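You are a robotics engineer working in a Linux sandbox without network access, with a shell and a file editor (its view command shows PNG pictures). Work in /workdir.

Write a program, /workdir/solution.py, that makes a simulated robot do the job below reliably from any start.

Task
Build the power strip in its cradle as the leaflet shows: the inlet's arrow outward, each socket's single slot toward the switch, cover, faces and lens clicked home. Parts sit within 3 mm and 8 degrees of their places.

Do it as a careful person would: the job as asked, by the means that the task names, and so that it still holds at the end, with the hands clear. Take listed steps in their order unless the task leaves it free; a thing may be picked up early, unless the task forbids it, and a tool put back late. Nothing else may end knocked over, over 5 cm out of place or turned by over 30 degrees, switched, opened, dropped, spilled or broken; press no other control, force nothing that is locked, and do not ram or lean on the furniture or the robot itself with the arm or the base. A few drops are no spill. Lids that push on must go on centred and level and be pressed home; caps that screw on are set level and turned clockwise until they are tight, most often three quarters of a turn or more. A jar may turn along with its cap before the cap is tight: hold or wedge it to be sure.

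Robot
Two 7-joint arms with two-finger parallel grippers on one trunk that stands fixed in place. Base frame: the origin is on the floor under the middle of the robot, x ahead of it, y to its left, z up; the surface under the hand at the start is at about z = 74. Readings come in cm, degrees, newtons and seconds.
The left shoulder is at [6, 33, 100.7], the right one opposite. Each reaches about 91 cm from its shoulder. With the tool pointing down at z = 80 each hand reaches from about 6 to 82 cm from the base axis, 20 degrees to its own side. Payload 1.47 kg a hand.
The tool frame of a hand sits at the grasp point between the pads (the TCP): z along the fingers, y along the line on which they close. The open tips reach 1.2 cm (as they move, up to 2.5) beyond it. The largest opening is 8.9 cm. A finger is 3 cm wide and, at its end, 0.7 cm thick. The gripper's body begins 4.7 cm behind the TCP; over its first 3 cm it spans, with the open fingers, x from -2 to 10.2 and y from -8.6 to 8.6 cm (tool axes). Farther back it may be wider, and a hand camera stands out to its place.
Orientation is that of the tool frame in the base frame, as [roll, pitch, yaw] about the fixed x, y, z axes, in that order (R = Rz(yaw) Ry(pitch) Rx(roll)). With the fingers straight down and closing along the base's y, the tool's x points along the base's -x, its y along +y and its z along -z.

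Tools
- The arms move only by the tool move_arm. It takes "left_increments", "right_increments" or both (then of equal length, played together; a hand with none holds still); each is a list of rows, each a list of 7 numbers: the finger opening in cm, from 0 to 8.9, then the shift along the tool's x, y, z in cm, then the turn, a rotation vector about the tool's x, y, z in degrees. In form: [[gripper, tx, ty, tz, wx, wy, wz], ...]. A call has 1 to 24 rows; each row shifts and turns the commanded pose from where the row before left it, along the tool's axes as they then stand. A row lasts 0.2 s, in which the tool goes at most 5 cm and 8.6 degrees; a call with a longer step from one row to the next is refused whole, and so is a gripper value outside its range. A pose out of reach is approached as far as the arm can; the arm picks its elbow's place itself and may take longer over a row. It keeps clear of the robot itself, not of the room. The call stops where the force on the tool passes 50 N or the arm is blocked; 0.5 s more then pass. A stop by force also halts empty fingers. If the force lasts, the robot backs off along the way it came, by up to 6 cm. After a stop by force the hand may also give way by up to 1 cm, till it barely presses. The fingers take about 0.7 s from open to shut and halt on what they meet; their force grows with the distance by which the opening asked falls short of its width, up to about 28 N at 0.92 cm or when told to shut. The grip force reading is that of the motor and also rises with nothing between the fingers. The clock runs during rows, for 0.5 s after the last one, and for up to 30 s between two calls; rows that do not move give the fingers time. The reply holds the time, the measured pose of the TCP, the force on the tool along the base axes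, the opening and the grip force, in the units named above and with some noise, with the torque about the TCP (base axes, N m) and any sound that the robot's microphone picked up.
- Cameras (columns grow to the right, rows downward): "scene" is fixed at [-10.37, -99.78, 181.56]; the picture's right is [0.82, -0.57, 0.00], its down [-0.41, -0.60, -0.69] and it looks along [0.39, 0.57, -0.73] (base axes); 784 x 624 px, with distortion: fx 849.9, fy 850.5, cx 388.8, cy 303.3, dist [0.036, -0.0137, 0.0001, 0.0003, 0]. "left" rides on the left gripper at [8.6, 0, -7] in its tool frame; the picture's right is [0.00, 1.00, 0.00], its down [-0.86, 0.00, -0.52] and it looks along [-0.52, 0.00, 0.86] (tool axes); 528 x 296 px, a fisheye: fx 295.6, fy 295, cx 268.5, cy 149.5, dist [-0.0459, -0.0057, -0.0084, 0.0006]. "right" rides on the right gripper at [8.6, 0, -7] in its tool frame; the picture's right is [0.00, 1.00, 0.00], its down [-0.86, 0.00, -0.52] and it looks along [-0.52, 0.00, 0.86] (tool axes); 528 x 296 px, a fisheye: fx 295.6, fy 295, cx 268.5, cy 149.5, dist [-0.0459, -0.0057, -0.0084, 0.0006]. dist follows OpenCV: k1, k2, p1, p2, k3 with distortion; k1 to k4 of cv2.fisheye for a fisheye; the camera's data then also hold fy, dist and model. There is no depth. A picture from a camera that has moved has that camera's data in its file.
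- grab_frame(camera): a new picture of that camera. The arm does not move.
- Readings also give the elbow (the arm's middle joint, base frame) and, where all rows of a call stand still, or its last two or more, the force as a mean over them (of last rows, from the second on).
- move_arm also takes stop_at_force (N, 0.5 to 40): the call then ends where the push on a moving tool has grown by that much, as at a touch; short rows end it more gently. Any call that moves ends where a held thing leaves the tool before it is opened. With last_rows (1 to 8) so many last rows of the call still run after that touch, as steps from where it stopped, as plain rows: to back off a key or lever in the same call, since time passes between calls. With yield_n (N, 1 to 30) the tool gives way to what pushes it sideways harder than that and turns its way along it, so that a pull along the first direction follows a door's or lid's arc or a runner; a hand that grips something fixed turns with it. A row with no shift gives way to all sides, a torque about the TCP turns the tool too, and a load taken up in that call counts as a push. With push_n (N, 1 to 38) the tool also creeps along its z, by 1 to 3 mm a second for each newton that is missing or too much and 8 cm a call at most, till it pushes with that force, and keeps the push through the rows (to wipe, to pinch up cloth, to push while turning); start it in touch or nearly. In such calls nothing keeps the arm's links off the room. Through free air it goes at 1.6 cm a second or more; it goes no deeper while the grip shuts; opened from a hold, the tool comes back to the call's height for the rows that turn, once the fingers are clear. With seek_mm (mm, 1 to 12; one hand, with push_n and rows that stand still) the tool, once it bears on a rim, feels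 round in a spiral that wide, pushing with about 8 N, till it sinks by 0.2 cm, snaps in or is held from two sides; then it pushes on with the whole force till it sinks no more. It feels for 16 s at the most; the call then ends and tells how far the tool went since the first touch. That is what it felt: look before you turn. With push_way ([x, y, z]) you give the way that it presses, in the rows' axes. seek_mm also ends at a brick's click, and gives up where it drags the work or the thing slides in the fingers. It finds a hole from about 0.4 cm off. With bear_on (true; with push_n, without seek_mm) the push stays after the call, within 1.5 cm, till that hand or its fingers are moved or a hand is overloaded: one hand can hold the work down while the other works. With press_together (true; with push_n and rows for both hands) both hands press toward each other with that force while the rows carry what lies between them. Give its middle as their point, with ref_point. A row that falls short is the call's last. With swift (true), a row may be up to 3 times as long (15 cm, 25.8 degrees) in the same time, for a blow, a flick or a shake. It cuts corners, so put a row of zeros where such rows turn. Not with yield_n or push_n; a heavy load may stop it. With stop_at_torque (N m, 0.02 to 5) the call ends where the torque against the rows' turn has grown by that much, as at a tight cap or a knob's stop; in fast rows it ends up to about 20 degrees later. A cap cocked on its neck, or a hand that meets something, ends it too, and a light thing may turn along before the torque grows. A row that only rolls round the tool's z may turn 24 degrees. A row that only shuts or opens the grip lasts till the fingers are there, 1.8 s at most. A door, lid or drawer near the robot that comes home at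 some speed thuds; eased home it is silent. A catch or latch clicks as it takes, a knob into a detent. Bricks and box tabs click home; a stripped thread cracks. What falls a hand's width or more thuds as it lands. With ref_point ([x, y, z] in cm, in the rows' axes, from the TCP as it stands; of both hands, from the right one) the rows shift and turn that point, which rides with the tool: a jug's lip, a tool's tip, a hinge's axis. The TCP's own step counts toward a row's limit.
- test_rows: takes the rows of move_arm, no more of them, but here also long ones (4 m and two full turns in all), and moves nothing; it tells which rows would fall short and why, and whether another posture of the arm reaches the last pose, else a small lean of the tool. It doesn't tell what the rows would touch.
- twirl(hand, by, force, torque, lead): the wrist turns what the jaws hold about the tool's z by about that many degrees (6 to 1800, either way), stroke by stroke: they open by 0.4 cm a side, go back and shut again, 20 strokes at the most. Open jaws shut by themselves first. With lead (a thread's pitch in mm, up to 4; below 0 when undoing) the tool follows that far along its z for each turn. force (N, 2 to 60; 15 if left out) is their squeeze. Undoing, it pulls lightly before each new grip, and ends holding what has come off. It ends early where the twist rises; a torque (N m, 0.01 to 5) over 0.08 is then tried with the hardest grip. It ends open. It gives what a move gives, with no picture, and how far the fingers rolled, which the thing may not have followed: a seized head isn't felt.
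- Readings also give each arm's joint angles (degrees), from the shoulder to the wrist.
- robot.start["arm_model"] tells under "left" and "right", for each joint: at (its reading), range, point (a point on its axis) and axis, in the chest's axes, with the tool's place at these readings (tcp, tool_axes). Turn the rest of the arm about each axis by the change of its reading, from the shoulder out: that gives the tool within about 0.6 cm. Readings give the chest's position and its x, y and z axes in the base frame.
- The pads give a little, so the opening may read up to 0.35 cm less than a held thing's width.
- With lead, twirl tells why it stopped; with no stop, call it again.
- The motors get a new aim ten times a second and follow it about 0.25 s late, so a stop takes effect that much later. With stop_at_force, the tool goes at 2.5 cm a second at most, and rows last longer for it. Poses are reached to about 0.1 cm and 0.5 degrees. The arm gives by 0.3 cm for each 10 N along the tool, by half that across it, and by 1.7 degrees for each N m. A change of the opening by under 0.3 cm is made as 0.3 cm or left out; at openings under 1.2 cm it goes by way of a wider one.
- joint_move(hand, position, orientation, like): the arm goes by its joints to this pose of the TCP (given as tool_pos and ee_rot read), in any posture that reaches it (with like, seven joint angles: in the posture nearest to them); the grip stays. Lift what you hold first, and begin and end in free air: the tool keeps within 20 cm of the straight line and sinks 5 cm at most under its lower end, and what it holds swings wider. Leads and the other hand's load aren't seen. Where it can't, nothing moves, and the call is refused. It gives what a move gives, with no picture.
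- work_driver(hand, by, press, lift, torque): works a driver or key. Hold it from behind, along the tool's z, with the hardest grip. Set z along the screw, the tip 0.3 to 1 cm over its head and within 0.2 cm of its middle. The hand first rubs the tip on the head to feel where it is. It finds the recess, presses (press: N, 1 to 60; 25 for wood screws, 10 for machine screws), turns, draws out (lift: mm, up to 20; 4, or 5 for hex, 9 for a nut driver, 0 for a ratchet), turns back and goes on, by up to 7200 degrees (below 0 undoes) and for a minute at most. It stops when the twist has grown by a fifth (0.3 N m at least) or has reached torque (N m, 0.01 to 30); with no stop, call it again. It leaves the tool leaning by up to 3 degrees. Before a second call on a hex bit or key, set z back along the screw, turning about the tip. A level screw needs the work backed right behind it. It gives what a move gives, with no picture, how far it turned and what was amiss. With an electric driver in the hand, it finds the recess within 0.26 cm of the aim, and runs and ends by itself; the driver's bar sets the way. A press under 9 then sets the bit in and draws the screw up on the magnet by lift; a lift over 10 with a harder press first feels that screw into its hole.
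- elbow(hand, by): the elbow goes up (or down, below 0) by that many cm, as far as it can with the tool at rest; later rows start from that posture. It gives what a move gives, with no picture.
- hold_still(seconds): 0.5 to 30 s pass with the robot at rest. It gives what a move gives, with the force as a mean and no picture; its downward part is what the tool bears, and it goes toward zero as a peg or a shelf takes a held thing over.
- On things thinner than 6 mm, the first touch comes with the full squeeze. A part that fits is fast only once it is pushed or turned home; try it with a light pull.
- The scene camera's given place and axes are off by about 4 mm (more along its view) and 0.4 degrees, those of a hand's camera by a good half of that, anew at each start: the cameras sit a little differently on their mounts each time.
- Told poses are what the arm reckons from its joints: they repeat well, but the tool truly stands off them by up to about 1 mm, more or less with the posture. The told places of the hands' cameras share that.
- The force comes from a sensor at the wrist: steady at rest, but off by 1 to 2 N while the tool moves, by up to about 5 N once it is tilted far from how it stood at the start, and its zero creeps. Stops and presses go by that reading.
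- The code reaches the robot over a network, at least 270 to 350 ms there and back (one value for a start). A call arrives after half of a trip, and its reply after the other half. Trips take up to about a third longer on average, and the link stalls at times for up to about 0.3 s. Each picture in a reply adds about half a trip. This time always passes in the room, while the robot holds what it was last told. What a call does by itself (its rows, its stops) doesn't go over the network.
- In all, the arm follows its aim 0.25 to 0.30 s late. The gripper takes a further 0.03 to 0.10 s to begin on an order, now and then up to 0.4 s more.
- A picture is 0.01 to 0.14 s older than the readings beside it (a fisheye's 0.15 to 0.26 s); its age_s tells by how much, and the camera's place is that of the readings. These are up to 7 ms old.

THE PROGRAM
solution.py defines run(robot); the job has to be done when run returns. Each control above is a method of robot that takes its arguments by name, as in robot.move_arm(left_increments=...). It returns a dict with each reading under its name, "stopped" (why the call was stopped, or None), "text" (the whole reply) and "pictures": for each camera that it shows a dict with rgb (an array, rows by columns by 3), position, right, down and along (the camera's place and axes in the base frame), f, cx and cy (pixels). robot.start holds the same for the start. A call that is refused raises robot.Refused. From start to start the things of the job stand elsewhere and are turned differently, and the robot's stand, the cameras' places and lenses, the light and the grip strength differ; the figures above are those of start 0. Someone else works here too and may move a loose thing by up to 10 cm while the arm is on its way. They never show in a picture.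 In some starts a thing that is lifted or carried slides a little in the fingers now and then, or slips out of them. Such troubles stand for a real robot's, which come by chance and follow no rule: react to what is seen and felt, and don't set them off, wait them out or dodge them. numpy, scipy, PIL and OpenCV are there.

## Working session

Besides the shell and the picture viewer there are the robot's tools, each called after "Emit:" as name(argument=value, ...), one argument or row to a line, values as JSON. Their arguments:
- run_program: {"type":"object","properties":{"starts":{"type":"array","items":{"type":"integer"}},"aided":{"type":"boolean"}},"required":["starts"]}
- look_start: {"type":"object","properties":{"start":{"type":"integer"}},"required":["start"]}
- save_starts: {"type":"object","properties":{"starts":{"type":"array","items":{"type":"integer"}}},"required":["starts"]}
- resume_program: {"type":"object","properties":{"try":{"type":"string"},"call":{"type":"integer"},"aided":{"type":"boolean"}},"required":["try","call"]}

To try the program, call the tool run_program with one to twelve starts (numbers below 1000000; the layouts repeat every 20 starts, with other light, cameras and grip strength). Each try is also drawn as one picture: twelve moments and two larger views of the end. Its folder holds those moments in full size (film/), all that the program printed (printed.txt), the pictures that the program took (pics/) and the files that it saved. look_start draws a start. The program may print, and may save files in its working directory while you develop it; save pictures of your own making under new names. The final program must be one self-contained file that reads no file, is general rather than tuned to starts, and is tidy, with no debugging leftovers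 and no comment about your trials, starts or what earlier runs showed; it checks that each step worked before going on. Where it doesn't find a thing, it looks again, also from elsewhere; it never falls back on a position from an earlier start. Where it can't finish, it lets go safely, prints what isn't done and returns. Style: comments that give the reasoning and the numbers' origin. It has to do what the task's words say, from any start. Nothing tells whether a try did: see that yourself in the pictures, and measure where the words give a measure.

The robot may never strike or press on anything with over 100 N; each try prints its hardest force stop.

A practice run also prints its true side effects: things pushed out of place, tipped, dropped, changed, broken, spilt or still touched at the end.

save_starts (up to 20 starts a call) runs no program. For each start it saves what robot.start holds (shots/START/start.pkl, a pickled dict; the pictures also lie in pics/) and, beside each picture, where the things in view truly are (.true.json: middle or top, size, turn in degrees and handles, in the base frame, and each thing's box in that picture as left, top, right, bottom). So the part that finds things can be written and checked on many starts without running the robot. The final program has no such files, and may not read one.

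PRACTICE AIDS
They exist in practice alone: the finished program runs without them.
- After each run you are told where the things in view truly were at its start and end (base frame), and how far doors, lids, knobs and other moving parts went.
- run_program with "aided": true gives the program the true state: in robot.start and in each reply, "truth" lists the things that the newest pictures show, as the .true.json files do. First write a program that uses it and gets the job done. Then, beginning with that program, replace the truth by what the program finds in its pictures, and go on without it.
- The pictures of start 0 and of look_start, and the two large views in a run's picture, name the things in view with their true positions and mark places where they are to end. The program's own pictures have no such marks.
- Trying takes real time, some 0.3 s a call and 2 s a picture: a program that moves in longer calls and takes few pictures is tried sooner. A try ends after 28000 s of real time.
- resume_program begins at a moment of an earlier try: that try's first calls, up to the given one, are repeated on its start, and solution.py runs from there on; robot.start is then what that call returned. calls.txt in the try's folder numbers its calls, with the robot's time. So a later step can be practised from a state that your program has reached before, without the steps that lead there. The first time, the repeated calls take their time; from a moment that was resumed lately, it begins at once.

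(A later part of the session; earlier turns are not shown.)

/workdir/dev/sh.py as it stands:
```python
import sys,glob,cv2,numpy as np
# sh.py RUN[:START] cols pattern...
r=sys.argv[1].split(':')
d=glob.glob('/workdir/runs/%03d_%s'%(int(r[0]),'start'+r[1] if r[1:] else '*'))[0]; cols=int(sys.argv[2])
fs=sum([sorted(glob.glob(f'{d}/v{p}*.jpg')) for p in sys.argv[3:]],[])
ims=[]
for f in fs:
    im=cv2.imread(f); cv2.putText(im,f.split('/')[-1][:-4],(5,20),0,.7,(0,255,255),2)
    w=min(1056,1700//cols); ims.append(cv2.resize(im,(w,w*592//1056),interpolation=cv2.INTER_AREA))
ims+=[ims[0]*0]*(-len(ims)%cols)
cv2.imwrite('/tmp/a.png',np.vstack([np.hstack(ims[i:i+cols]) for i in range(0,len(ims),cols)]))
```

Emit:
run_program(
  starts=[12,13,14,15,16,17,18,19,24,27],
  aided=true,
)

```text
start 12: the program ran to its end; ended at 2183 s after 973 calls; force stops 0; side effects: none; picture: runs/025_start12/film.png
truly, at the start (base frame, cm): lower shell middle [38.0, -1.9, 74.9], turned -99.0 degrees; contact rail middle [62.5, -41.3, 75.2], turned -23.0 degrees; contact rail middle [61.1, -44.8, 75.2], turned -23.0 degrees; mains inlet middle [66.8, 15.6, 75.5], turned 26.0 degrees; rocker switch middle [57.2, 22.5, 76.2], turned -131.0 degrees; sleeved resistor middle [36.9, 24.0, 74.5], turned -23.0 degrees; contact block middle [69.3, 28.4, 75.0], turned -179.0 degrees; safety shutter middle [41.2, 17.7, 74.6], turned -149.0 degrees; contact block middle [45.0, 23.5, 75.0], turned 117.0 degrees; safety shutter middle [59.5, 28.2, 74.6], turned 149.0 degrees; contact block middle [52.5, 50.8, 75.0], turned 85.0 degrees; safety shutter middle [39.0, 32.7, 74.6], turned 115.0 degrees; contact block middle [56.5, 36.8, 75.0], turned -50.0 degrees;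 safety shutter middle [56.6, 44.1, 74.6], turned 38.0 degrees; strip cover middle [66.1, -7.3, 75.5], turned -74.0 degrees; socket face middle [34.4, -23.1, 74.7], turned -9.0 degrees
truly, at the end (base frame, cm): lower shell middle [51.8, -3.4, 75.7], turned -90.0 degrees; contact rail middle [53.7, -8.4, 75.9], turned 90.0 degrees; rocker switch middle [51.8, 6.8, 77.3], turned -90.0 degrees; strip cover middle [51.8, -3.4, 77.5], turned -90.0 degrees; socket face middle [51.8, -6.0, 79.1], turned -90.0 degrees; socket face middle [51.8, -0.8, 79.1], turned -90.0 degrees; socket face middle [51.8, -16.4, 79.1], turned -90.0 degrees; socket face middle [51.8, -11.2, 79.1], turned -90.0 degrees; lamp lens middle [51.8, 3.4, 79.2], turned -64.0 degrees; rail stand middle [61.8, -43.1, 74.5], turned -113.0 degrees
real 3517 cpu 250 steps 20 []

start 13: the program ran to its end; ended at 2118 s after 913 calls; force stops 1, the hardest at 50 N; side effects: none; picture: runs/025_start13/film.png
truly, at the start (base frame, cm): lower shell middle [31.7, -17.5, 74.9], turned -91.0 degrees; contact rail middle [49.6, -52.9, 75.2], turned -8.0 degrees; contact rail middle [49.1, -56.7, 75.2], turned -8.0 degrees; mains inlet middle [42.9, 19.3, 75.5], turned 166.0 degrees; rocker switch middle [50.3, 23.9, 76.2], turned -39.0 degrees; sleeved resistor middle [64.1, 19.6, 74.5], turned 121.0 degrees; contact block middle [32.0, 13.7, 75.0], turned 159.0 degrees; safety shutter middle [28.5, 7.5, 74.6], turned -56.0 degrees; contact block middle [39.4, 12.4, 75.0], turned -9.0 degrees; safety shutter middle [45.1, 35.2, 74.6], turned 173.0 degrees; contact block middle [30.5, 32.4, 75.0], turned 59.0 degrees; safety shutter middle [61.7, 29.6, 74.6], turned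 36.0 degrees; contact block middle [34.3, 23.6, 75.0], turned -97.0 degrees; safety shutter middle [35.2, 5.3, 74.6], turned 86.0 degrees; strip cover middle [61.2, -21.0, 75.5], turned 75.0 degrees; socket face middle [34.9, -39.6, 74.7], turned -76.0 degrees
truly, at the end (base frame, cm): lower shell middle [46.8, -13.4, 75.7], turned -90.0 degrees; rocker switch middle [46.9, -3.2, 77.3], turned 90.0 degrees; strip cover middle [46.8, -13.4, 77.5], turned -90.0 degrees; socket face middle [46.8, -10.8, 79.1], turned -90.0 degrees; socket face middle [46.8, -21.2, 79.1], turned -90.0 degrees; socket face middle [46.8, -26.4, 79.1], turned -90.0 degrees; socket face middle [46.8, -16.0, 79.1], turned -90.0 degrees; lamp lens middle [46.8, -6.6, 79.2], turned -167.0 degrees; rail stand middle [49.4, -54.7, 74.5], turned -97.0 degrees
real 3339 cpu 250 steps 20 []

start 14: the program ran to its end; ended at 1725 s after 795 calls; force stops 0; side effects: none; picture: runs/025_start14/film.png
truly, at the start (base frame, cm): lower shell middle [32.2, -6.2, 74.9], turned -80.0 degrees; contact rail middle [56.3, -51.0, 75.2], turned 11.0 degrees; contact rail middle [57.0, -54.7, 75.2], turned 11.0 degrees; mains inlet middle [36.7, 14.7, 75.5], turned -169.0 degrees; rocker switch middle [29.8, 13.9, 76.2], turned 85.0 degrees; sleeved resistor middle [40.6, 27.6, 74.5], turned -19.0 degrees; contact block middle [63.1, 11.3, 75.0], turned -18.0 degrees; safety shutter middle [36.7, 21.4, 74.6], turned 16.0 degrees; contact block middle [57.7, 11.8, 75.0], turned 89.0 degrees; safety shutter middle [48.7, 41.0, 74.6], turned -125.0 degrees; contact block middle [39.7, 35.6, 75.0], turned -27.0 degrees; safety shutter middle [48.2, 18.4, 74.6], turned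 86.0 degrees; contact block middle [52.6, 15.7, 75.0], turned -93.0 degrees; safety shutter middle [68.4, 24.1, 74.6], turned -91.0 degrees; strip cover middle [58.5, -17.0, 75.5], turned 89.0 degrees; socket face middle [33.6, -33.5, 74.7], turned 123.0 degrees
truly, at the end (base frame, cm): lower shell middle [46.8, -8.4, 75.7], turned -90.0 degrees; contact rail middle [48.7, -13.4, 75.9], turned -90.0 degrees; contact rail middle [44.9, -13.4, 75.9], turned -90.0 degrees; mains inlet middle [36.7, 14.7, 75.5], turned -169.0 degrees; rocker switch middle [29.8, 13.9, 76.2], turned 85.0 degrees; sleeved resistor middle [40.6, 27.6, 74.5], turned -19.0 degrees; contact block middle [63.1, 11.3, 75.0], turned -18.0 degrees; safety shutter middle [36.7, 21.4, 74.6], turned 16.0 degrees; contact block middle [57.7, 11.8, 75.0], turned 89.0 degrees; safety shutter middle [48.7, 41.0, 74.6], turned -125.0 degrees; contact block middle [39.7, 35.6, 75.0], turned -27.0 degrees; safety shutter middle [48.2, 18.4, 74.6], turned 86.0 degrees; contact block middle [52.6, 15.7, 75.0], turned -93.0 degrees; safety shutter middle [68.4, 24.1, 74.6], turned -91.0 degrees; strip cover middle [58.5, -17.0, 75.5], turned 89.0 degrees; socket face middle [33.6, -33.5, 74.7], turned 123.0 degrees
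real 2383 cpu 147 steps 2 []

start 15: the program ran to its end; ended at 4055 s after 1602 calls; force stops 0; side effects: none; picture: runs/025_start15/film.png
truly, at the start (base frame, cm): lower shell middle [27.8, -3.8, 74.9], turned 70.0 degrees; contact rail middle [40.2, -41.8, 75.2], turned 1.0 degrees; contact rail middle [40.3, -45.6, 75.2], turned 1.0 degrees; mains inlet middle [31.6, 19.6, 75.5], turned 53.0 degrees; rocker switch middle [42.4, 35.2, 76.2], turned -101.0 degrees; sleeved resistor middle [50.6, 20.4, 74.5], turned -154.0 degrees; contact block middle [26.5, 36.4, 75.0], turned -72.0 degrees; safety shutter middle [48.1, 7.6, 74.6], turned 15.0 degrees; contact block middle [54.9, 34.3, 75.0], turned -148.0 degrees; safety shutter middle [55.6, 22.9, 74.6], turned 155.0 degrees; contact block middle [34.8, 33.1, 75.0], turned 166.0 degrees; safety shutter middle [67.5, 25.6, 74.6], turned -153.0 degrees; contact block middle [42.9, 23.8, 75.0], turned -146.0 degrees; safety shutter middle [32.9, 37.1, 74.6], turned 84.0 degrees; strip cover middle [57.6, -1.6, 75.5], turned -105.0 degrees; socket face middle [41.4, -52.5, 74.7], turned -96.0 degrees
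truly, at the end (base frame, cm): lower shell middle [41.8, -3.5, 75.7], turned -90.0 degrees; rocker switch middle [41.9, 6.8, 77.3], turned -90.0 degrees; strip cover middle [41.8, -3.5, 77.5], turned -90.0 degrees; socket face middle [41.8, -11.3, 79.1], turned -90.0 degrees; socket face middle [41.8, -16.5, 79.1], turned -90.0 degrees; socket face middle [41.8, -6.0, 79.2], turned -90.0 degrees; socket face middle [41.8, -0.9, 79.1], turned -90.0 degrees; lamp lens middle [41.8, 3.3, 79.2], turned -45.0 degrees; rail stand middle [40.2, -43.7, 74.5], turned -89.0 degrees
real 5643 cpu 674 steps 20 []

start 16: the program ran to its end; ended at 2228 s after 998 calls; force stops 0; side effects: none; picture: runs/025_start16/film.png
truly, at the start (base frame, cm): lower shell middle [40.7, -20.8, 74.9], turned -87.0 degrees; contact rail middle [52.9, -46.0, 75.2], turned -4.0 degrees; contact rail middle [52.6, -49.8, 75.2], turned -4.0 degrees; mains inlet middle [33.7, -26.9, 75.5], turned -147.0 degrees; rocker switch middle [60.7, 4.2, 76.2], turned -108.0 degrees; sleeved resistor middle [82.5, 12.5, 74.5], turned 65.0 degrees; contact block middle [70.4, 3.0, 75.0], turned 163.0 degrees; safety shutter middle [34.3, -3.8, 74.6], turned -98.0 degrees; contact block middle [46.8, 13.4, 75.0], turned -144.0 degrees; safety shutter middle [75.5, 13.0, 74.6], turned 160.0 degrees; contact block middle [47.1, 19.7, 75.0], turned -113.0 degrees; safety shutter middle [61.6, 19.9, 74.6], turned 33.0 degrees; contact block middle [48.9, 32.2, 75.0], turned 133.0 degrees; safety shutter middle [54.7, 25.7, 74.6], turned -86.0 degrees; strip cover middle [61.0, -19.8, 75.5], turned -93.0 degrees; socket face middle [59.9, -58.8, 74.7], turned 130.0 degrees
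truly, at the end (base frame, cm): lower shell middle [51.8, -18.4, 75.7], turned -90.0 degrees; mains inlet middle [51.9, -4.1, 76.6], turned -90.0 degrees; rocker switch middle [51.8, -8.1, 77.3], turned -90.0 degrees; strip cover middle [51.8, -18.4, 77.5], turned -90.0 degrees; socket face middle [51.8, -21.0, 79.1], turned -90.0 degrees; socket face middle [51.8, -15.8, 79.1], turned -90.0 degrees; socket face middle [51.8, -31.4, 79.1], turned -90.0 degrees; socket face middle [51.8, -26.2, 79.1], turned -90.0 degrees; lamp lens middle [51.8, -11.6, 79.2], turned 75.0 degrees; rail stand middle [52.8, -47.9, 74.5], turned -94.0 degrees
real 3571 cpu 259 steps 20 []

start 17: the program ran to its end; ended at 1698 s after 754 calls; force stops 0; side effects: none; picture: runs/025_start17/film.png
truly, at the start (base frame, cm): lower shell middle [33.5, -15.1, 74.9], turned 100.0 degrees; contact rail middle [54.6, -55.6, 75.2], turned 35.0 degrees; contact rail middle [56.8, -58.7, 75.2], turned 35.0 degrees; mains inlet middle [47.0, 18.2, 75.5], turned 140.0 degrees; rocker switch middle [40.2, 26.1, 76.2], turned -43.0 degrees; sleeved resistor middle [61.3, 16.8, 74.5], turned -177.0 degrees; contact block middle [60.3, 23.5, 75.0], turned 148.0 degrees; safety shutter middle [51.5, 16.6, 74.6], turned 16.0 degrees; contact block middle [70.6, 26.2, 75.0], turned -65.0 degrees; safety shutter middle [53.1, 21.2, 74.6], turned -153.0 degrees; contact block middle [30.4, 9.6, 75.0], turned 98.0 degrees; safety shutter middle [72.4, 18.4, 74.6], turned -174.0 degrees; contact block middle [73.4, 1.1, 75.0], turned 40.0 degrees; safety shutter middle [39.6, 13.4, 74.6], turned -30.0 degrees; strip cover middle [59.6, -14.4, 75.5], turned -84.0 degrees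; socket face middle [32.8, -37.9, 74.7], turned -153.0 degrees
truly, at the end (base frame, cm): lower shell middle [46.8, -13.4, 75.7], turned 90.0 degrees; mains inlet middle [46.8, -27.5, 76.6], turned 90.0 degrees; rocker switch middle [46.9, -23.5, 77.3], turned 90.0 degrees; strip cover middle [46.8, -13.4, 77.5], turned 90.0 degrees; socket face middle [46.8, -0.4, 79.1], turned 90.0 degrees; socket face middle [46.8, -16.0, 79.1], turned 90.0 degrees; socket face middle [46.8, -5.6, 79.1], turned 90.0 degrees; socket face middle [46.8, -10.8, 79.1], turned 90.0 degrees; lamp lens middle [46.8, -20.2, 79.2], turned 126.0 degrees; rail stand middle [55.7, -57.1, 74.5], turned -56.0 degrees
real 2845 cpu 201 steps 20 []

start 18: the program ran to its end; ended at 1964 s after 871 calls; force stops 0; side effects: none; picture: runs/025_start18/film.png
truly, at the start (base frame, cm): lower shell middle [37.3, -2.4, 74.9], turned -92.0 degrees; contact rail middle [41.5, -42.7, 75.2], turned 5.0 degrees; contact rail middle [41.9, -46.5, 75.2], turned 5.0 degrees; mains inlet middle [70.6, 24.6, 75.5], turned -14.0 degrees; rocker switch middle [28.7, -2.1, 76.2], turned -31.0 degrees; sleeved resistor middle [61.8, 28.3, 74.5], turned -39.0 degrees; contact block middle [59.0, 22.1, 75.0], turned -165.0 degrees; safety shutter middle [52.0, 47.2, 74.6], turned 8.0 degrees; contact block middle [69.8, 40.7, 75.0], turned -55.0 degrees; safety shutter middle [51.8, 34.4, 74.6], turned 53.0 degrees; contact block middle [44.8, 28.4, 75.0], turned -135.0 degrees; safety shutter middle [50.5, 19.4, 74.6], turned 91.0 degrees; contact block middle [40.1, 37.8, 75.0], turned 179.0 degrees; safety shutter middle [40.9, 22.8, 74.6], turned 165.0 degrees; strip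 cover middle [57.9, 0.0, 75.5], turned -85.0 degrees; socket face middle [57.8, -27.9, 74.7], turned -4.0 degrees
truly, at the end (base frame, cm): lower shell middle [46.8, -3.4, 75.7], turned -90.0 degrees; contact rail middle [48.8, -8.4, 75.9], turned -90.0 degrees; mains inlet middle [46.8, 10.8, 76.6], turned -90.0 degrees; rocker switch middle [46.9, 6.8, 77.3], turned 90.0 degrees; contact block middle [46.9, -0.8, 76.1], turned -90.0 degrees; strip cover middle [46.8, -3.4, 77.5], turned -90.0 degrees; socket face middle [46.8, -11.2, 79.1], turned -90.0 degrees; socket face middle [46.8, -6.0, 79.1], turned -90.0 degrees; socket face middle [46.8, -0.8, 79.1], turned -90.0 degrees; socket face middle [46.8, -16.4, 79.1], turned -90.0 degrees; lamp lens middle [46.8, 3.4, 79.2], turned -4.0 degrees; rail stand middle [41.7, -44.6, 74.5], turned -84.0 degrees
real 3208 cpu 247 steps 20 []

start 19: the program ran to its end; ended at 5561 s after 2175 calls; force stops 0; side effects: none; picture: runs/025_start19/film.png
truly, at the start (base frame, cm): lower shell middle [37.2, -20.2, 74.9], turned 100.0 degrees; contact rail middle [55.7, -53.4, 75.2], turned -6.0 degrees; contact rail middle [55.3, -57.1, 75.2], turned -6.0 degrees; mains inlet middle [43.3, 9.2, 75.5], turned 154.0 degrees; rocker switch middle [42.7, 22.0, 76.2], turned 127.0 degrees; sleeved resistor middle [67.5, 6.8, 74.5], turned 148.0 degrees; contact block middle [84.0, 17.0, 75.0], turned -178.0 degrees; safety shutter middle [40.1, -0.7, 74.6], turned 135.0 degrees; contact block middle [39.9, 37.4, 75.0], turned -27.0 degrees; safety shutter middle [72.8, -5.5, 74.6], turned 3.0 degrees; contact block middle [71.5, 1.5, 75.0], turned 175.0 degrees; safety shutter middle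 [54.9, 27.6, 74.6], turned 129.0 degrees; contact block middle [63.2, 18.2, 75.0], turned -96.0 degrees; safety shutter middle [73.5, 15.2, 74.6], turned -140.0 degrees; strip cover middle [62.8, -12.9, 75.5], turned -91.0 degrees; socket face middle [56.5, -36.6, 74.7], turned 1.0 degrees
truly, at the end (base frame, cm): lower shell middle [51.8, -13.4, 75.7], turned -90.0 degrees; contact rail middle [49.9, -18.4, 75.9], turned 90.0 degrees; contact rail middle [53.7, -18.4, 75.9], turned 90.0 degrees; mains inlet middle [51.9, 0.9, 76.6], turned -90.0 degrees; rocker switch middle [51.9, -3.1, 77.3], turned 90.0 degrees; sleeved resistor middle [53.9, -2.3, 76.1], turned 0.0 degrees; contact block middle [84.0, 17.0, 75.0], turned -178.0 degrees; safety shutter middle [39.9, -0.5, 74.6], turned 134.0 degrees; contact block middle [39.9, 37.4, 75.0], turned -27.0 degrees; safety shutter middle [72.8, -5.5, 74.6], turned 3.0 degrees; contact block middle [71.5, 1.5, 75.0], turned 175.0 degrees; safety shutter middle [54.9, 27.6, 74.6], turned 129.0 degrees; contact block middle [63.2, 18.2, 75.0], turned -96.0 degrees; safety shutter middle [73.5, 15.2, 74.6], turned -140.0 degrees; strip cover middle [62.8, -12.9, 75.5], turned -91.0 degrees; socket face middle [56.5, -36.6, 74.7], turned 1.0 degrees
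real 6974 cpu 815 steps 5 []

start 24: the program ran to its end; ended at 3157 s after 1328 calls; force stops 0; side effects: none; picture: runs/025_start24/film.png
truly, at the start (base frame, cm): lower shell middle [33.7, -12.0, 74.9], turned -88.0 degrees; contact rail middle [44.7, -50.5, 75.2], turned -10.0 degrees; contact rail middle [44.1, -54.3, 75.2], turned -10.0 degrees; mains inlet middle [32.0, 23.1, 75.5], turned 177.0 degrees; rocker switch middle [50.9, 23.2, 76.2], turned 38.0 degrees; sleeved resistor middle [41.9, 38.3, 74.5], turned 53.0 degrees; contact block middle [63.0, 26.0, 75.0], turned 22.0 degrees; safety shutter middle [36.9, 20.2, 74.6], turned 49.0 degrees; contact block middle [55.8, 12.1, 75.0], turned 19.0 degrees; safety shutter middle [56.7, 31.5, 74.6], turned -103.0 degrees; contact block middle [31.6, 29.9, 75.0], turned -39.0 degrees; safety shutter middle [69.7, 30.5, 74.6], turned 101.0 degrees; contact block middle [34.7, 13.1, 75.0], turned 91.0 degrees; safety shutter middle [41.7, 19.6, 74.6], turned 77.0 degrees; strip cover middle [60.3, -15.2, 75.5], turned 86.0 degrees; socket face middle [57.0, -60.4, 74.7], turned 15.0 degrees
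truly, at the end (base frame, cm): lower shell middle [46.8, -13.5, 75.7], turned -90.0 degrees; contact rail middle [44.9, -18.4, 75.9], turned 90.0 degrees; contact rail middle [48.7, -18.5, 75.9], turned 90.0 degrees; mains inlet middle [46.9, 0.8, 76.6], turned -90.0 degrees; rocker switch middle [46.9, -3.3, 77.3], turned -90.0 degrees; sleeved resistor middle [47.4, -1.3, 75.6], turned -90.0 degrees; contact block middle [63.0, 26.0, 75.0], turned 22.0 degrees; safety shutter middle [36.9, 20.2, 74.6], turned 49.0 degrees; contact block middle [55.8, 12.1, 75.0], turned 19.0 degrees; safety shutter middle [56.7, 31.5, 74.6], turned -103.0 degrees; contact block middle [31.6, 29.9, 75.0], turned -39.0 degrees; safety shutter middle [69.7, 30.5, 74.6], turned 101.0 degrees; contact block middle [34.7, 13.1, 75.0], turned 91.0 degrees; safety shutter middle [41.7, 19.6, 74.6], turned 77.0 degrees; strip cover middle [60.3, -15.2, 75.5], turned 86.0 degrees; socket face middle [57.0, -60.4, 74.7], turned 15.0 degrees
real 4248 cpu 389 steps 5 []

start 27: the program ran to its end; ended at 5270 s after 2096 calls; force stops 0; side effects: none; picture: runs/025_start27/film.png
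truly, at the start (base frame, cm): lower shell middle [30.6, -9.9, 74.9], turned -89.0 degrees; contact rail middle [44.2, -43.2, 75.2], turned 1.0 degrees; contact rail middle [44.3, -47.0, 75.2], turned 1.0 degrees; mains inlet middle [28.9, 9.8, 75.5], turned 64.0 degrees; rocker switch middle [26.4, 39.5, 76.2], turned -175.0 degrees; sleeved resistor middle [55.9, 25.4, 74.5], turned 159.0 degrees; contact block middle [40.3, 43.0, 75.0], turned 160.0 degrees; safety shutter middle [38.7, 35.9, 74.6], turned -118.0 degrees; contact block middle [56.1, 38.7, 75.0], turned -140.0 degrees; safety shutter middle [69.9, 24.2, 74.6], turned -28.0 degrees; contact block middle [50.1, 22.5, 75.0], turned -78.0 degrees; safety shutter middle [52.9, 10.5, 74.6], turned 163.0 degrees; contact block middle [62.3, 13.5, 75.0], turned -169.0 degrees; safety shutter middle [53.3, 17.6, 74.6], turned 125.0 degrees; strip cover middle [50.8, -11.0, 75.5], turned 94.0 degrees; socket face middle [35.4, -55.2, 74.7], turned -8.0 degrees
truly, at the end (base frame, cm): lower shell middle [41.8, -3.5, 75.7], turned -90.0 degrees; rocker switch middle [41.9, 6.7, 77.3], turned 90.0 degrees; sleeved resistor middle [41.8, 3.3, 76.4], turned 90.0 degrees; strip cover middle [41.8, -3.5, 77.5], turned -90.0 degrees; socket face middle [41.8, -16.5, 79.1], turned -90.0 degrees; socket face middle [41.8, -6.1, 79.1], turned -90.0 degrees; socket face middle [41.8, -0.9, 79.1], turned -90.0 degrees; socket face middle [41.8, -11.3, 79.1], turned -90.0 degrees; lamp lens middle [38.0, 7.2, 75.6], turned -23.0 degrees; rail stand middle [44.3, -45.1, 74.5], turned -89.0 degrees
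solution.py:1776: RuntimeWarning: Mean of empty slice.
  dbg("close", kind.name, thing.middle, heading(thing.pose), edge_support(view, thing).mean())  #D
  ret = ret.dtype.type(ret / rcount)
real 7174 cpu 944 steps 19 []
```

```bash
cd /workdir; grep -nE 'STATE|TROUBLE|PLAN|after|touch|pressed|seated|press_top|load|strip' runs/025_start14/log.txt | sed -n 9,42p | cut -c1-200; grep -n 'passed\|50 N\|force on the tool' runs/025_start13/log.txt | cut -c1-260 | head -3
```

```text
104:[87] STATE step 1 time 186.1
105:[87] PLAN rail insert right [ 56.96 -54.76  75.27] yaw 11.01 lean -0.0 0.4 2.2 [ 44.89 -13.49  75.07]
118:[99] load [-0.01 -0.04 -0.   -0.01  0.03 -0.07 -0.  ] 0.68 [ 0.02 -0.04  0.09 -0.01  1.32 -0.06  0.  ] 0.71 across 0.07
119:[99] strip [0.04 0.   0.07] 0.74
121:[100] touch rail [0.02 0.03 0.12] [-0.27  0.09 -0.01] [-0.5  0.2 -0.4]
123:[101] pressed rail [-0.01 -0.02  0.12] [ 0.03  0.29 -0.01] [-0.5 -0.2  0.1]
124:[101] seated rail right [ 0.01  0.01 -0.12  0.29  0.03  0.01] [0. 0.] -0.0
128:[105] strip [ 0.05 -0.02  0.05] 0.73
129:[105] after [-0.01  0.01  0.   -0.03 -0.16 -0.02] 0.04 0.86
130:[105] STATE step 2 time 232.3
131:[105] PLAN rail insert right [ 56.33 -51.    75.27] yaw 10.91 lean -0.0 0.4 2.2 [ 48.69 -13.49  75.07]
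145:[118] load [ 0.01 -0.04  0.   -0.01 -0.   -0.01 -0.  ] 0.77 [-0.12 -0.04  0.12 -0.01  0.8  -0.01  0.  ] 0.87 across -0.01
146:[118] strip [ 0.03 -0.    0.06] 0.69
148:[119] TROUBLE the rail slipped out of the fingers 
209:[214] TROUBLE no rail was found 
276:[315] TROUBLE no rail was found 
339:[412] TROUBLE no rail was found 
399:[506] TROUBLE no rail was found 
460:[601] TROUBLE no rail was found 
523:[698] TROUBLE no rail was found 
584:[793] TROUBLE no rail was found 
672:    .594 r 19 {'stop_at_force': 33.0} [ 46.9  -21.11  79.76] off [ 0.09  0.05  2.68  0.24  0.2  -0.15] F [-0.1 -0.2  0.5] w 2.0 J [-46. 137. -86.] stopped in row 11 (right hand): the force on the tool passed its limit at 50 N (the readings are from after t
675:    .595 r 1  [ 46.94 -21.09  79.69] off [ 0.13  0.07 -0.07  0.34 -0.   -0.15] F [ 0.7 -0.1  0.2] w 2.68 J [-46. 137. -86.]  {'stops so far': '1, the hardest at 50 N'}
676:    .596 r 2  [ 46.91 -21.14  83.67] off [ 0.1   0.02 -0.09  0.34 -0.1  -0.15] F [ 0.6 -0.6  0.2] w 2.68 J [-49. 136. -79.]  {'stops so far': '1, the hardest at 50 N'}
```

```bash
cd /workdir && sed -n '131,152p' runs/025_start14/log.txt | cut -c1-420; sed -n '668,674p' runs/025_start13/log.txt | cut -c1-330; python3 dev/sh.py 25:14 3 118_load 120_trouble 122_note
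```

```text
[105] PLAN rail insert right [ 56.33 -51.    75.27] yaw 10.91 lean -0.0 0.4 2.2 [ 48.69 -13.49  75.07]
    .106 r 1  [ 44.96 -11.22  83.62] off [ 0.02  0.04  0.05  0.13  0.19 -0.01] F [0.  0.2 0. ] w 2.16 J [-28. 132. -65.]  
    .107 r 24  [ 51.61 -39.62  86.97] off [ 0.15 -0.03 -0.14  0.28  0.38  0.18] F [-0.1 -0.2 -0.3] w 2.16 J [-55. 127.  78.]  
    .108 r 10  [ 54.4  -51.38  88.3 ] off [ 0.24  0.03 -0.26  0.28  0.16  0.19] F [-0.3 -0.1 -0.2] w 2.16 J [-63. 112. 127.]  
[109] elbow [ 23.2  20.9 -48.1 112.5  19.1  55.1 134.5] [ 0.01 -0.01  0.01] None
[110] close rail [ 56.23 -50.96  75.27] 11.07 0.86
    .111 r 22 {'stop_at_force': 6.0} [ 54.01 -51.39  77.9 ] off [-0.06 -0.01  0.04  0.28  0.16  0.13] F [-0.2 -0.1 -0.3] w 2.16 J [-40. 117. 127.]  
[112] bottom [ 0.01 -0.01 -0.  ] -0.03 0.81
    .113 r 1  [ 54.   -51.4   77.92] off [-0.01 -0.01  0.02  0.28  0.16  0.13] F [-0.2 -0.2  0. ] w 0.39 J [-40. 117. 127.]  
[113] held 0.39 [-0.08 -0.    0.06  0.3  -0.1   0.16]
    .114 r 3  [ 54.   -51.41  84.56] off [-0.01 -0.02  0.03  0.28  0.16  0.13] F [-0.6  0.1 -0.5] w 0.39 J [-46. 115. 132.]  
    .115 r 24  [ 50.17 -23.01  84.65] off [-0.09  0.03  0.12  0.13  0.31  0.24] F [-0.2 -0.2 -0.7] w 0.39 J [-15. 130.  -3.]  
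    .116 r 10  [ 48.63 -11.23  84.72] off [-0.07 -0.02  0.2   0.3   0.4   0.09] F [-0.4 -0.1 -0.2] w 0.39 J [ -2. 124. -64.]  
    .117 r 10 {'stop_at_force': 6.0} [ 48.69 -11.12  80.59] off [-0.01  0.09  0.02  0.1  -0.   -0.02] F [-0.3 -0.1 -0.5] w 0.39 J [ -5. 126. -65.]  
[118] load [ 0.01 -0.04  0.   -0.01 -0.   -0.01 -0.  ] 0.77 [-0.12 -0.04  0.12 -0.01  0.8  -0.01  0.  ] 0.87 across -0.01
[118] strip [ 0.03 -0.    0.06] 0.69
    .119 r 10 {'stop_at_force': 6.0} [ 48.73 -11.04  79.57] off [-0.04  0.02  1.68  0.3   0.39  0.03] F [-0.5 -0.2  0.1] w 0.0 J [ -5. 125. -64.] stopped in row 7 (right hand): F 
[119] TROUBLE the rail slipped out of the fingers 
Trying again: the rail slipped out of the fingers
    .121 r 2  [ 48.74 -11.09  82.34] off [ 0.01 -0.05 -0.    0.   -0.1   0.  ] F [-0.6  0.1 -0.2] w 8.88 J [ -5. 125. -64.]  
    .122 r 16  [ 44.91 -13.58 101.58] off [-0.05 -0.01  0.02 -0.08 -0.3   0.25] F [-0.6  0.1 -0.2] w 8.88 J [ 18. 145.  39.]  
    .124 r 2  [ 36.93 -13.61 101.5 ] off [-0.03 -0.04 -0.06 -0.08 -0.4   0.35] F [-0.1  0.   0.1] w 8.88 J [ 18. 154.  42.]  
[592] load [ 0.    0.    0.   -0.   -0.06  0.    0.07] 0.8 [-0.06  0.    0.07  0.   -0.99 -0.    0.  ] 0.81 across -0.0
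[592] strip [0.03 0.06 0.09] 0.57
    .593 r 10 {'stop_at_force': 6.0} [ 46.81 -21.16  80.03] off [-0.    0.01  0.94  0.14 -0.3  -0.05] F [ 0.5 -0.6  1.3] w 2.0 J [-47. 138. -85.] stopped in row 9 (right hand): F 
[593] touch shutter [-0.    0.01  0.14] [ 0.14 -0.3  -0.05] [ 0.5 -0.6  1.3]
    .594 r 19 {'stop_at_force': 33.0} [ 46.9  -21.11  79.76] off [ 0.09  0.05  2.68  0.24  0.2  -0.15] F [-0.1 -0.2  0.5] w 2.0 J [-46. 137. -86.] stopped in row 11 (right hand): the force on the tool passed its limit at 50 N (the readings are from after the stop); the commanded pose is now the measured one {'stops so far': '1, 
[594] pressed shutter [ 0.09  0.05 -0.13] [ 0.24  0.2  -0.15] [-0.1 -0.2  0.5]
[594] seated shutter right [0.06 0.09 0.13 0.2  0.24 0.15] [0. 0.] 0.09
```

View /tmp/a.png

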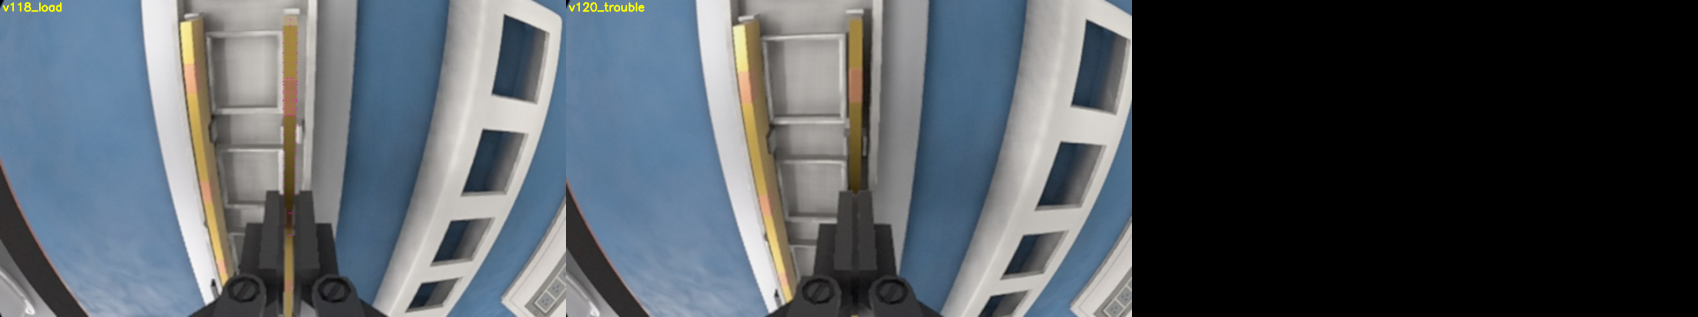

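```bash
cd /workdir && for s in 19 24 27; do echo "== $s"; grep -E 'TROUBLE|DROPPED|\] stray|PLAN|\] close' runs/025_start$s/log.txt | sed 's/np.float64//g; s/array//g' | sed -E 's/(\.[0-9][0-9])[0-9]+/\1/g' | awk '/DROPPED/{n=NR} {l[NR]=$0} END{for(i=n+2;i<=NR&&i<n+11;i++)print substr(l[i],1,135)}'; done; echo; for s in 12 13 15 16 17 18 27; do echo "$s: $(grep -c DROPPED runs/025_start$s/log.txt) $(grep TROUBLE runs/025_start$s/log.txt | grep -v slipped | cut -d' ' -f3- | sort | uniq -c | tr -s ' ' | tr '\n' ';')"; done
```

```text
== 19
[1195] stray (([51.86, -2.91, 79.32]), (153.46), (71.72), [(0.00)])
[1292] stray (([51.89, -2.92, 79.4 ]), (125.56), (61.44), [(0.01)])
[1307] stray (([ 51.32, -10.84,  80.97]), (139.46), (24.20), [(0.34)])
[1307] TROUBLE no resistor was found 
[1340] stray (([51.96, -2.92, 79.37]), (40.38), (50.18), [(0.06)])
[1436] stray (([51.92, -2.93, 79.43]), (170.69), (61.02), [(0.01)])
[1451] stray (([ 51.47, -11.37,  81.21]), (126.44), (30.13), [(0.38)])
[1451] TROUBLE no resistor was found 
[1486] stray (([51.87, -2.92, 79.38]), (149.74), (74.50), [(0.00)])
== 24
[336] stray (([46.85, -3.06, 79.4 ]), (65.30), (43.88), [(0.01)])
[421] stray (([46.84, -3.6 , 79.35]), (57.61), (48.36), [(0.01)])
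[435] stray (([ 46.03, -11.35,  80.71]), (126.31), (26.28), [(0.25)])
[435] TROUBLE no resistor was found 
[472] stray (([46.84, -3.07, 79.38]), (102.15), (38.27), [(0.00)])
[562] stray (([46.84, -3.62, 79.31]), (71.82), (56.45), [(0.01)])
[579] stray (([ 46.05, -11.63,  80.77]), (148.83), (33.78), [(0.29)])
[579] TROUBLE no resistor was found 
[623] stray (([46.83, -3.58, 79.34]), (116.49), (32.05), [(0.00)])
== 27
[656] stray (([38.05,  7.37, 75.5 ]), (91.86), (72.37), [(0.69)])
[656] PLAN toppled lens set down right [38.05  7.36 75.49] yaw 175.66 lean -0.0 1.9 3.7 [52.    0.   74.12]
[658] close toppled lens [38.05  7.36 75.49] 65.66 nan
[691] stray (([38.  ,  7.3 , 75.57]), (87.94), (94.66), [(0.66)])
[691] PLAN toppled lens set down right [38.    7.3  75.58] yaw 177.55 lean -10.0 1.9 3.7 [52.    0.   74.12]
[693] close toppled lens [38.    7.3  75.58] 67.55 nan
[726] stray (([38.01,  7.3 , 75.64]), (89.59), (86.55), [(0.62)])
[726] PLAN toppled lens set down right [38.01  7.29 75.64] yaw 159.1 lean -10.0 1.45 2.35 [52.    0.   74.12]
[728] close toppled lens [38.01  7.29 75.64] 69.1 nan

12: 6  1 no hand can get at the lens ; 3 the lens is not home ;
13: 6 
15: 6  5 no inlet was found ;
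16: 6  1 the right hand was stopped: the arm fell short ;
17: 6 
18: 6 
27: 4  1 the fingers shut to 0.0 cm on the resistor ; 7 the lens could not be fitted ; 1 the shell is not home ;
```

```bash
cd /workdir && grep -E 'TROUBLE|DROPPED|\] (stray|PLAN|close|load|touch|pressed|after|press_top|held)' runs/025_start12/log.txt | sed 's/np.float64//g; s/array//g' | sed -E 's/(\.[0-9][0-9])[0-9]+/\1/g' | awk '/DROPPED/{n=NR} {l[NR]=$0} END{for(i=n;i<=NR&&i<n+26;i++)print substr(l[i],1,150)}'; echo; grep -B12 -m1 'shell is not home' runs/025_start27/log.txt | cut -c1-170; grep -B3 -m1 'fell short' runs/025_start16/log.txt | cut -c1-170
```

```text
[735] DROPPED lens 1 [51.74  3.55 81.12]
[735] TROUBLE the lens slipped out of the fingers 
[749] PLAN lens insert right [46.02  1.72 74.76] yaw 170.19 lean -0.0 1.5 3.3 [51.74  3.48 78.33]
[753] close lens [46.36  1.95 74.76] 140.01 0.54
[756] held 1.73 [ 0.01  0.01 -0.02 -0.2  -0.1  -0.11]
[760] load [ 0.02 -0.01  0.   -0.   -0.   -0.    0.01] 0.19 [ 0.34 -0.    0.25 -0.    1.27  0.   -0.  ] 0.46 across 0.42
[761] touch lens [ 0.02 -0.04  0.48] [-0.   -0.47  0.14] [ 0.2 -0.1  0.2]
[762] pressed lens [ 0.53  0.09 -0.33] [-0.01 -1.27 -0.16] [-0.9 -0.4  1.4]
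[766] after [ 0.15 -0.19  0.    1.37 -0.3   0.2 ] 0.27 0.44
[769] press_top 0.53 False
[770] TROUBLE the lens is not home 
[771] PLAN lens insert right [51.77  3.58 79.06] yaw 90.17 lean -0.0 1.5 3.3 [51.74  3.48 78.33]
[774] close lens [51.85  3.61 79.06] 149.73 0.6
[777] held 1.48 [-0.03 -0.03  0.06 -0.44  0.14 -0.29]
[781] load [-0.03  0.   -0.   -0.    0.    0.    0.01] 0.42 [-0.05  0.    0.01 -0.   -0.05 -0.    0.  ] 0.42 across -0.03
[782] touch lens [ 0.08 -0.01  0.22] [ 0.1  -0.24  0.06] [-0.1 -0.2  0.9]
[783] pressed lens [ 0.3   0.22 -0.17] [ 0.4  -0.74 -0.04] [-0.8 -0.5  1.2]
[787] after [ 0.01  0.   -0.01  2.79 -5.9  -0.27] 0.18 0.58
[790] press_top 0.66 False
[791] TROUBLE the lens is not home 
[792] PLAN lens insert right [51.79  3.41 79.03] yaw -90.25 lean 8.0 1.5 3.3 [51.74  3.48 78.33]
[794] close lens [52.04  4.1  79.03] -120.76 0.38
[798] held 1.73 [ 0.02  0.08  0.03  0.22 -0.3   0.05]
[802] load [ 0.02 -0.    0.   -0.    0.    0.   -0.  ] 0.3 [-0.08 -0.02 -0.07 -0.   -0.22  0.    0.  ] 0.42 across -0.11
[803] touch lens [ 0.05  0.04 -0.01] [ 0.19 -0.23  0.24] [-0.3 -0.6  0.7]
[804] pressed lens [ 0.08  0.07 -0.07] [ 0.19 -0.23  0.24] [-0.3 -0.9  1.1]

[87] touch shell [-0.06  0.05  0.26] [-0.59  0.08 -0.08] [-0.1  0.3  0.7]
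    .88 r 2  [41.72 -3.39 79.4 ] off [-0.07  0.03  0.   -0.09 -0.02  0.02] F [ 0.   0.  -1.1] w 5.61 J [ 14. 130. -46.]  
[89] load [-0.04  0.    0.02 -0.   -0.56  0.05  0.01] 0.48 [-0.12 -0.    0.   -0.01 -0.89  0.08  0.  ] 0.5 across -0.09
[89] strip [-0.03  0.   -0.11] 0.89
    .90 r 10 {'stop_at_force': 6.0} [41.83 -3.5  77.65] off [ 0.08 -0.    1.04 -0.75  0.18 -0.22] F [ 0.2  0.  -0.1] w 5.61 J [ 13. 130. -45.] stopped in row 9 (right han
[90] touch shell [ 0.08 -0.    0.24] [-0.75  0.18 -0.22] [ 0.2  0.  -0.1]
[90] seated shell right [-0.1   0.08 -0.24  0.18 -0.75  0.22] [-0.1  0. ] 0.11
    .91 r 1  [41.81 -3.52 77.64] off [ 0.06 -0.02 -0.01 -0.25 -0.02  0.28] F [ 0.2 -0.1  0. ] w 6.31 J [ 13. 130. -46.]  
    .92 r 2  [41.72 -3.5  81.62] off [-0.03 -0.   -0.03 -0.25 -0.02  0.28] F [-0.1 -0.2 -0.2] w 6.31 J [ 15. 129. -48.]  
    .93 r 1  [41.76 -3.48 81.62] off [ 0.04  0.02  0.   -0.05  0.38  0.28] F [ 0.  -0.2 -0.2] w 8.89 J [ 15. 129. -48.]  
[94] strip [-0.01 -0.02 -0.08] 0.89
[94] after [ 5.98  0.02  0.41  0.03 -1.51 -0.23] 6.04 0.77
[94] TROUBLE the shell is not home 
    .914 r 21  [40.57  3.84 83.89] off [-2.16 -1.46 -0.04  9.51 14.86 24.73] F [ 0.4 -0.9 -0.5] w 1.4 J [-90. 123. 133.]  
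[915] elbow [ 175.4  -73.5  -90.9  123.1 -107.9  114.   133.5] [-0.03 -0.01  0.03] None
    .916 r 15  [32.92 -1.29 84.06] off [-0.02 -0.1  -0.02 -0.01  0.22  0.11] F [ 0.1 -0.1  0.1] w 1.4 J [-80. 119.  36.]  
[916] TROUBLE the right hand was stopped: the arm fell short 
```

```bash
cd /workdir && grep -E 'thing shell|TROUBLE|\] (PLAN|close|bottom|load|touch|after|held)' runs/025_start27/log.txt | head -22 | cut -c1-150; ls runs/025_start27 | grep -E 'v0[789]' | tr '\n' ' '
```

```text
[75]   thing shell [30.63 -9.81 75.05] -89.11 59.27 True
[75] PLAN shell insert right [30.63 -9.81 75.05] yaw -89.11 lean -0.0 5.6 7.4 [41.82 -3.34 74.87]
[78] close shell [30.64 -9.87 75.05] -89.28 0.8
[80] bottom [-0.21 -0.37 -0.  ] -0.01 0.48
[82] held 5.61 [-0.02 -0.1   0.05 -0.3   0.1   0.3 ]
[86] load [0.02 0.02 0.01 0.   0.32 0.01 0.01] 0.43 [ 0.09  0.04  0.06 -0.02 -0.19  0.17 -0.  ] 0.52 across 0.1
[87] touch shell [-0.06  0.05  0.26] [-0.59  0.08 -0.08] [-0.1  0.3  0.7]
[89] load [-0.04  0.    0.02 -0.   -0.56  0.05  0.01] 0.48 [-0.12 -0.    0.   -0.01 -0.89  0.08  0.  ] 0.5 across -0.09
[90] touch shell [ 0.08 -0.    0.24] [-0.75  0.18 -0.22] [ 0.2  0.  -0.1]
[94] after [ 5.98  0.02  0.41  0.03 -1.51 -0.23] 6.04 0.77
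[94] TROUBLE the shell is not home 
[95] PLAN shell insert right [41.83 -9.31 76.21] yaw -90.2 lean -0.0 5.6 7.4 [41.82 -3.34 74.87]
[98] close shell [41.78 -9.35 76.21] -90.23 0.79
[100] bottom [0.08 0.06 0.  ] 0.03 0.76
[101] held 5.61 [ 0.09  0.06 -0.06 -0.13 -0.11  0.01]
[105] load [ 0.01  0.04  0.01 -0.   -0.12  0.03  0.  ] 0.73 [-0.    0.04  0.01 -0.01 -0.11  0.03  0.  ] 0.73 across 0.01
[106] touch shell [0.04 0.14 0.02] [0.16 0.1  0.13] [ 0.8  2.3 -0.4]
[110] after [ 0.   -0.01  0.03  0.02 -0.15  0.1 ] 0.08 0.79
[110] PLAN rail insert right [ 44.39 -47.01  75.37] yaw 1.18 lean -0.0 0.4 2.2 [39.9  -8.39 75.17]
[114] close rail [ 44.27 -47.06  75.37] 0.96 0.89
[116] bottom [ 0.01  0.12 -0.  ] -0.09 0.89
[117] held 0.4 [-0.01  0.13  0.04 -0.2  -0.4   0.02]
v075_cal.jpg v075_note.jpg v078_close.jpg v078_note.jpg v080_bottom.jpg v086_load.jpg v086_strip.jpg v089_load.jpg v089_strip.jpg v094_after.jpg v094_strip.jpg v095_trouble.jpg v098_close.jpg v098_note.jpg 
```

```bash
cd /workdir && python3 dev/sh.py 25:27 2 078_close 080_bottom 086_load 094_after; sed -n '/\] close shell/,/held/p' runs/025_start27/log.txt | head -7 | cut -c1-150
```

```text
[78] close shell [30.64 -9.87 75.05] -89.28 0.8
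    .79 r 24 {'stop_at_force': 6.0} [30.56 -9.87 76.58] off [-0.08 -0.    0.04  0.2   0.1   0.28] F [ 0.1  0.  -0.1] w 7.39 J [ 16. 156. -48.]  
[80] bottom [-0.21 -0.37 -0.  ] -0.01 0.48
    .81 r 2  [ 30.54 -10.22  76.58] off [ 0.12  0.02  0.04 -0.1   0.2   0.3 ] F [ 0.  -0.2 -0.1] w 7.39 J [ 15. 156. -48.]  
    .82 r 1  [ 30.52 -10.22  76.59] off [-0.02  0.    0.01 -0.1   0.3   0.3 ] F [ 0.   0.1 -0.2] w 5.61 J [ 15. 156. -48.]  
[82] held 5.61 [-0.02 -0.1   0.05 -0.3   0.1   0.3 ]
[98] close shell [41.78 -9.35 76.21] -90.23 0.79
```

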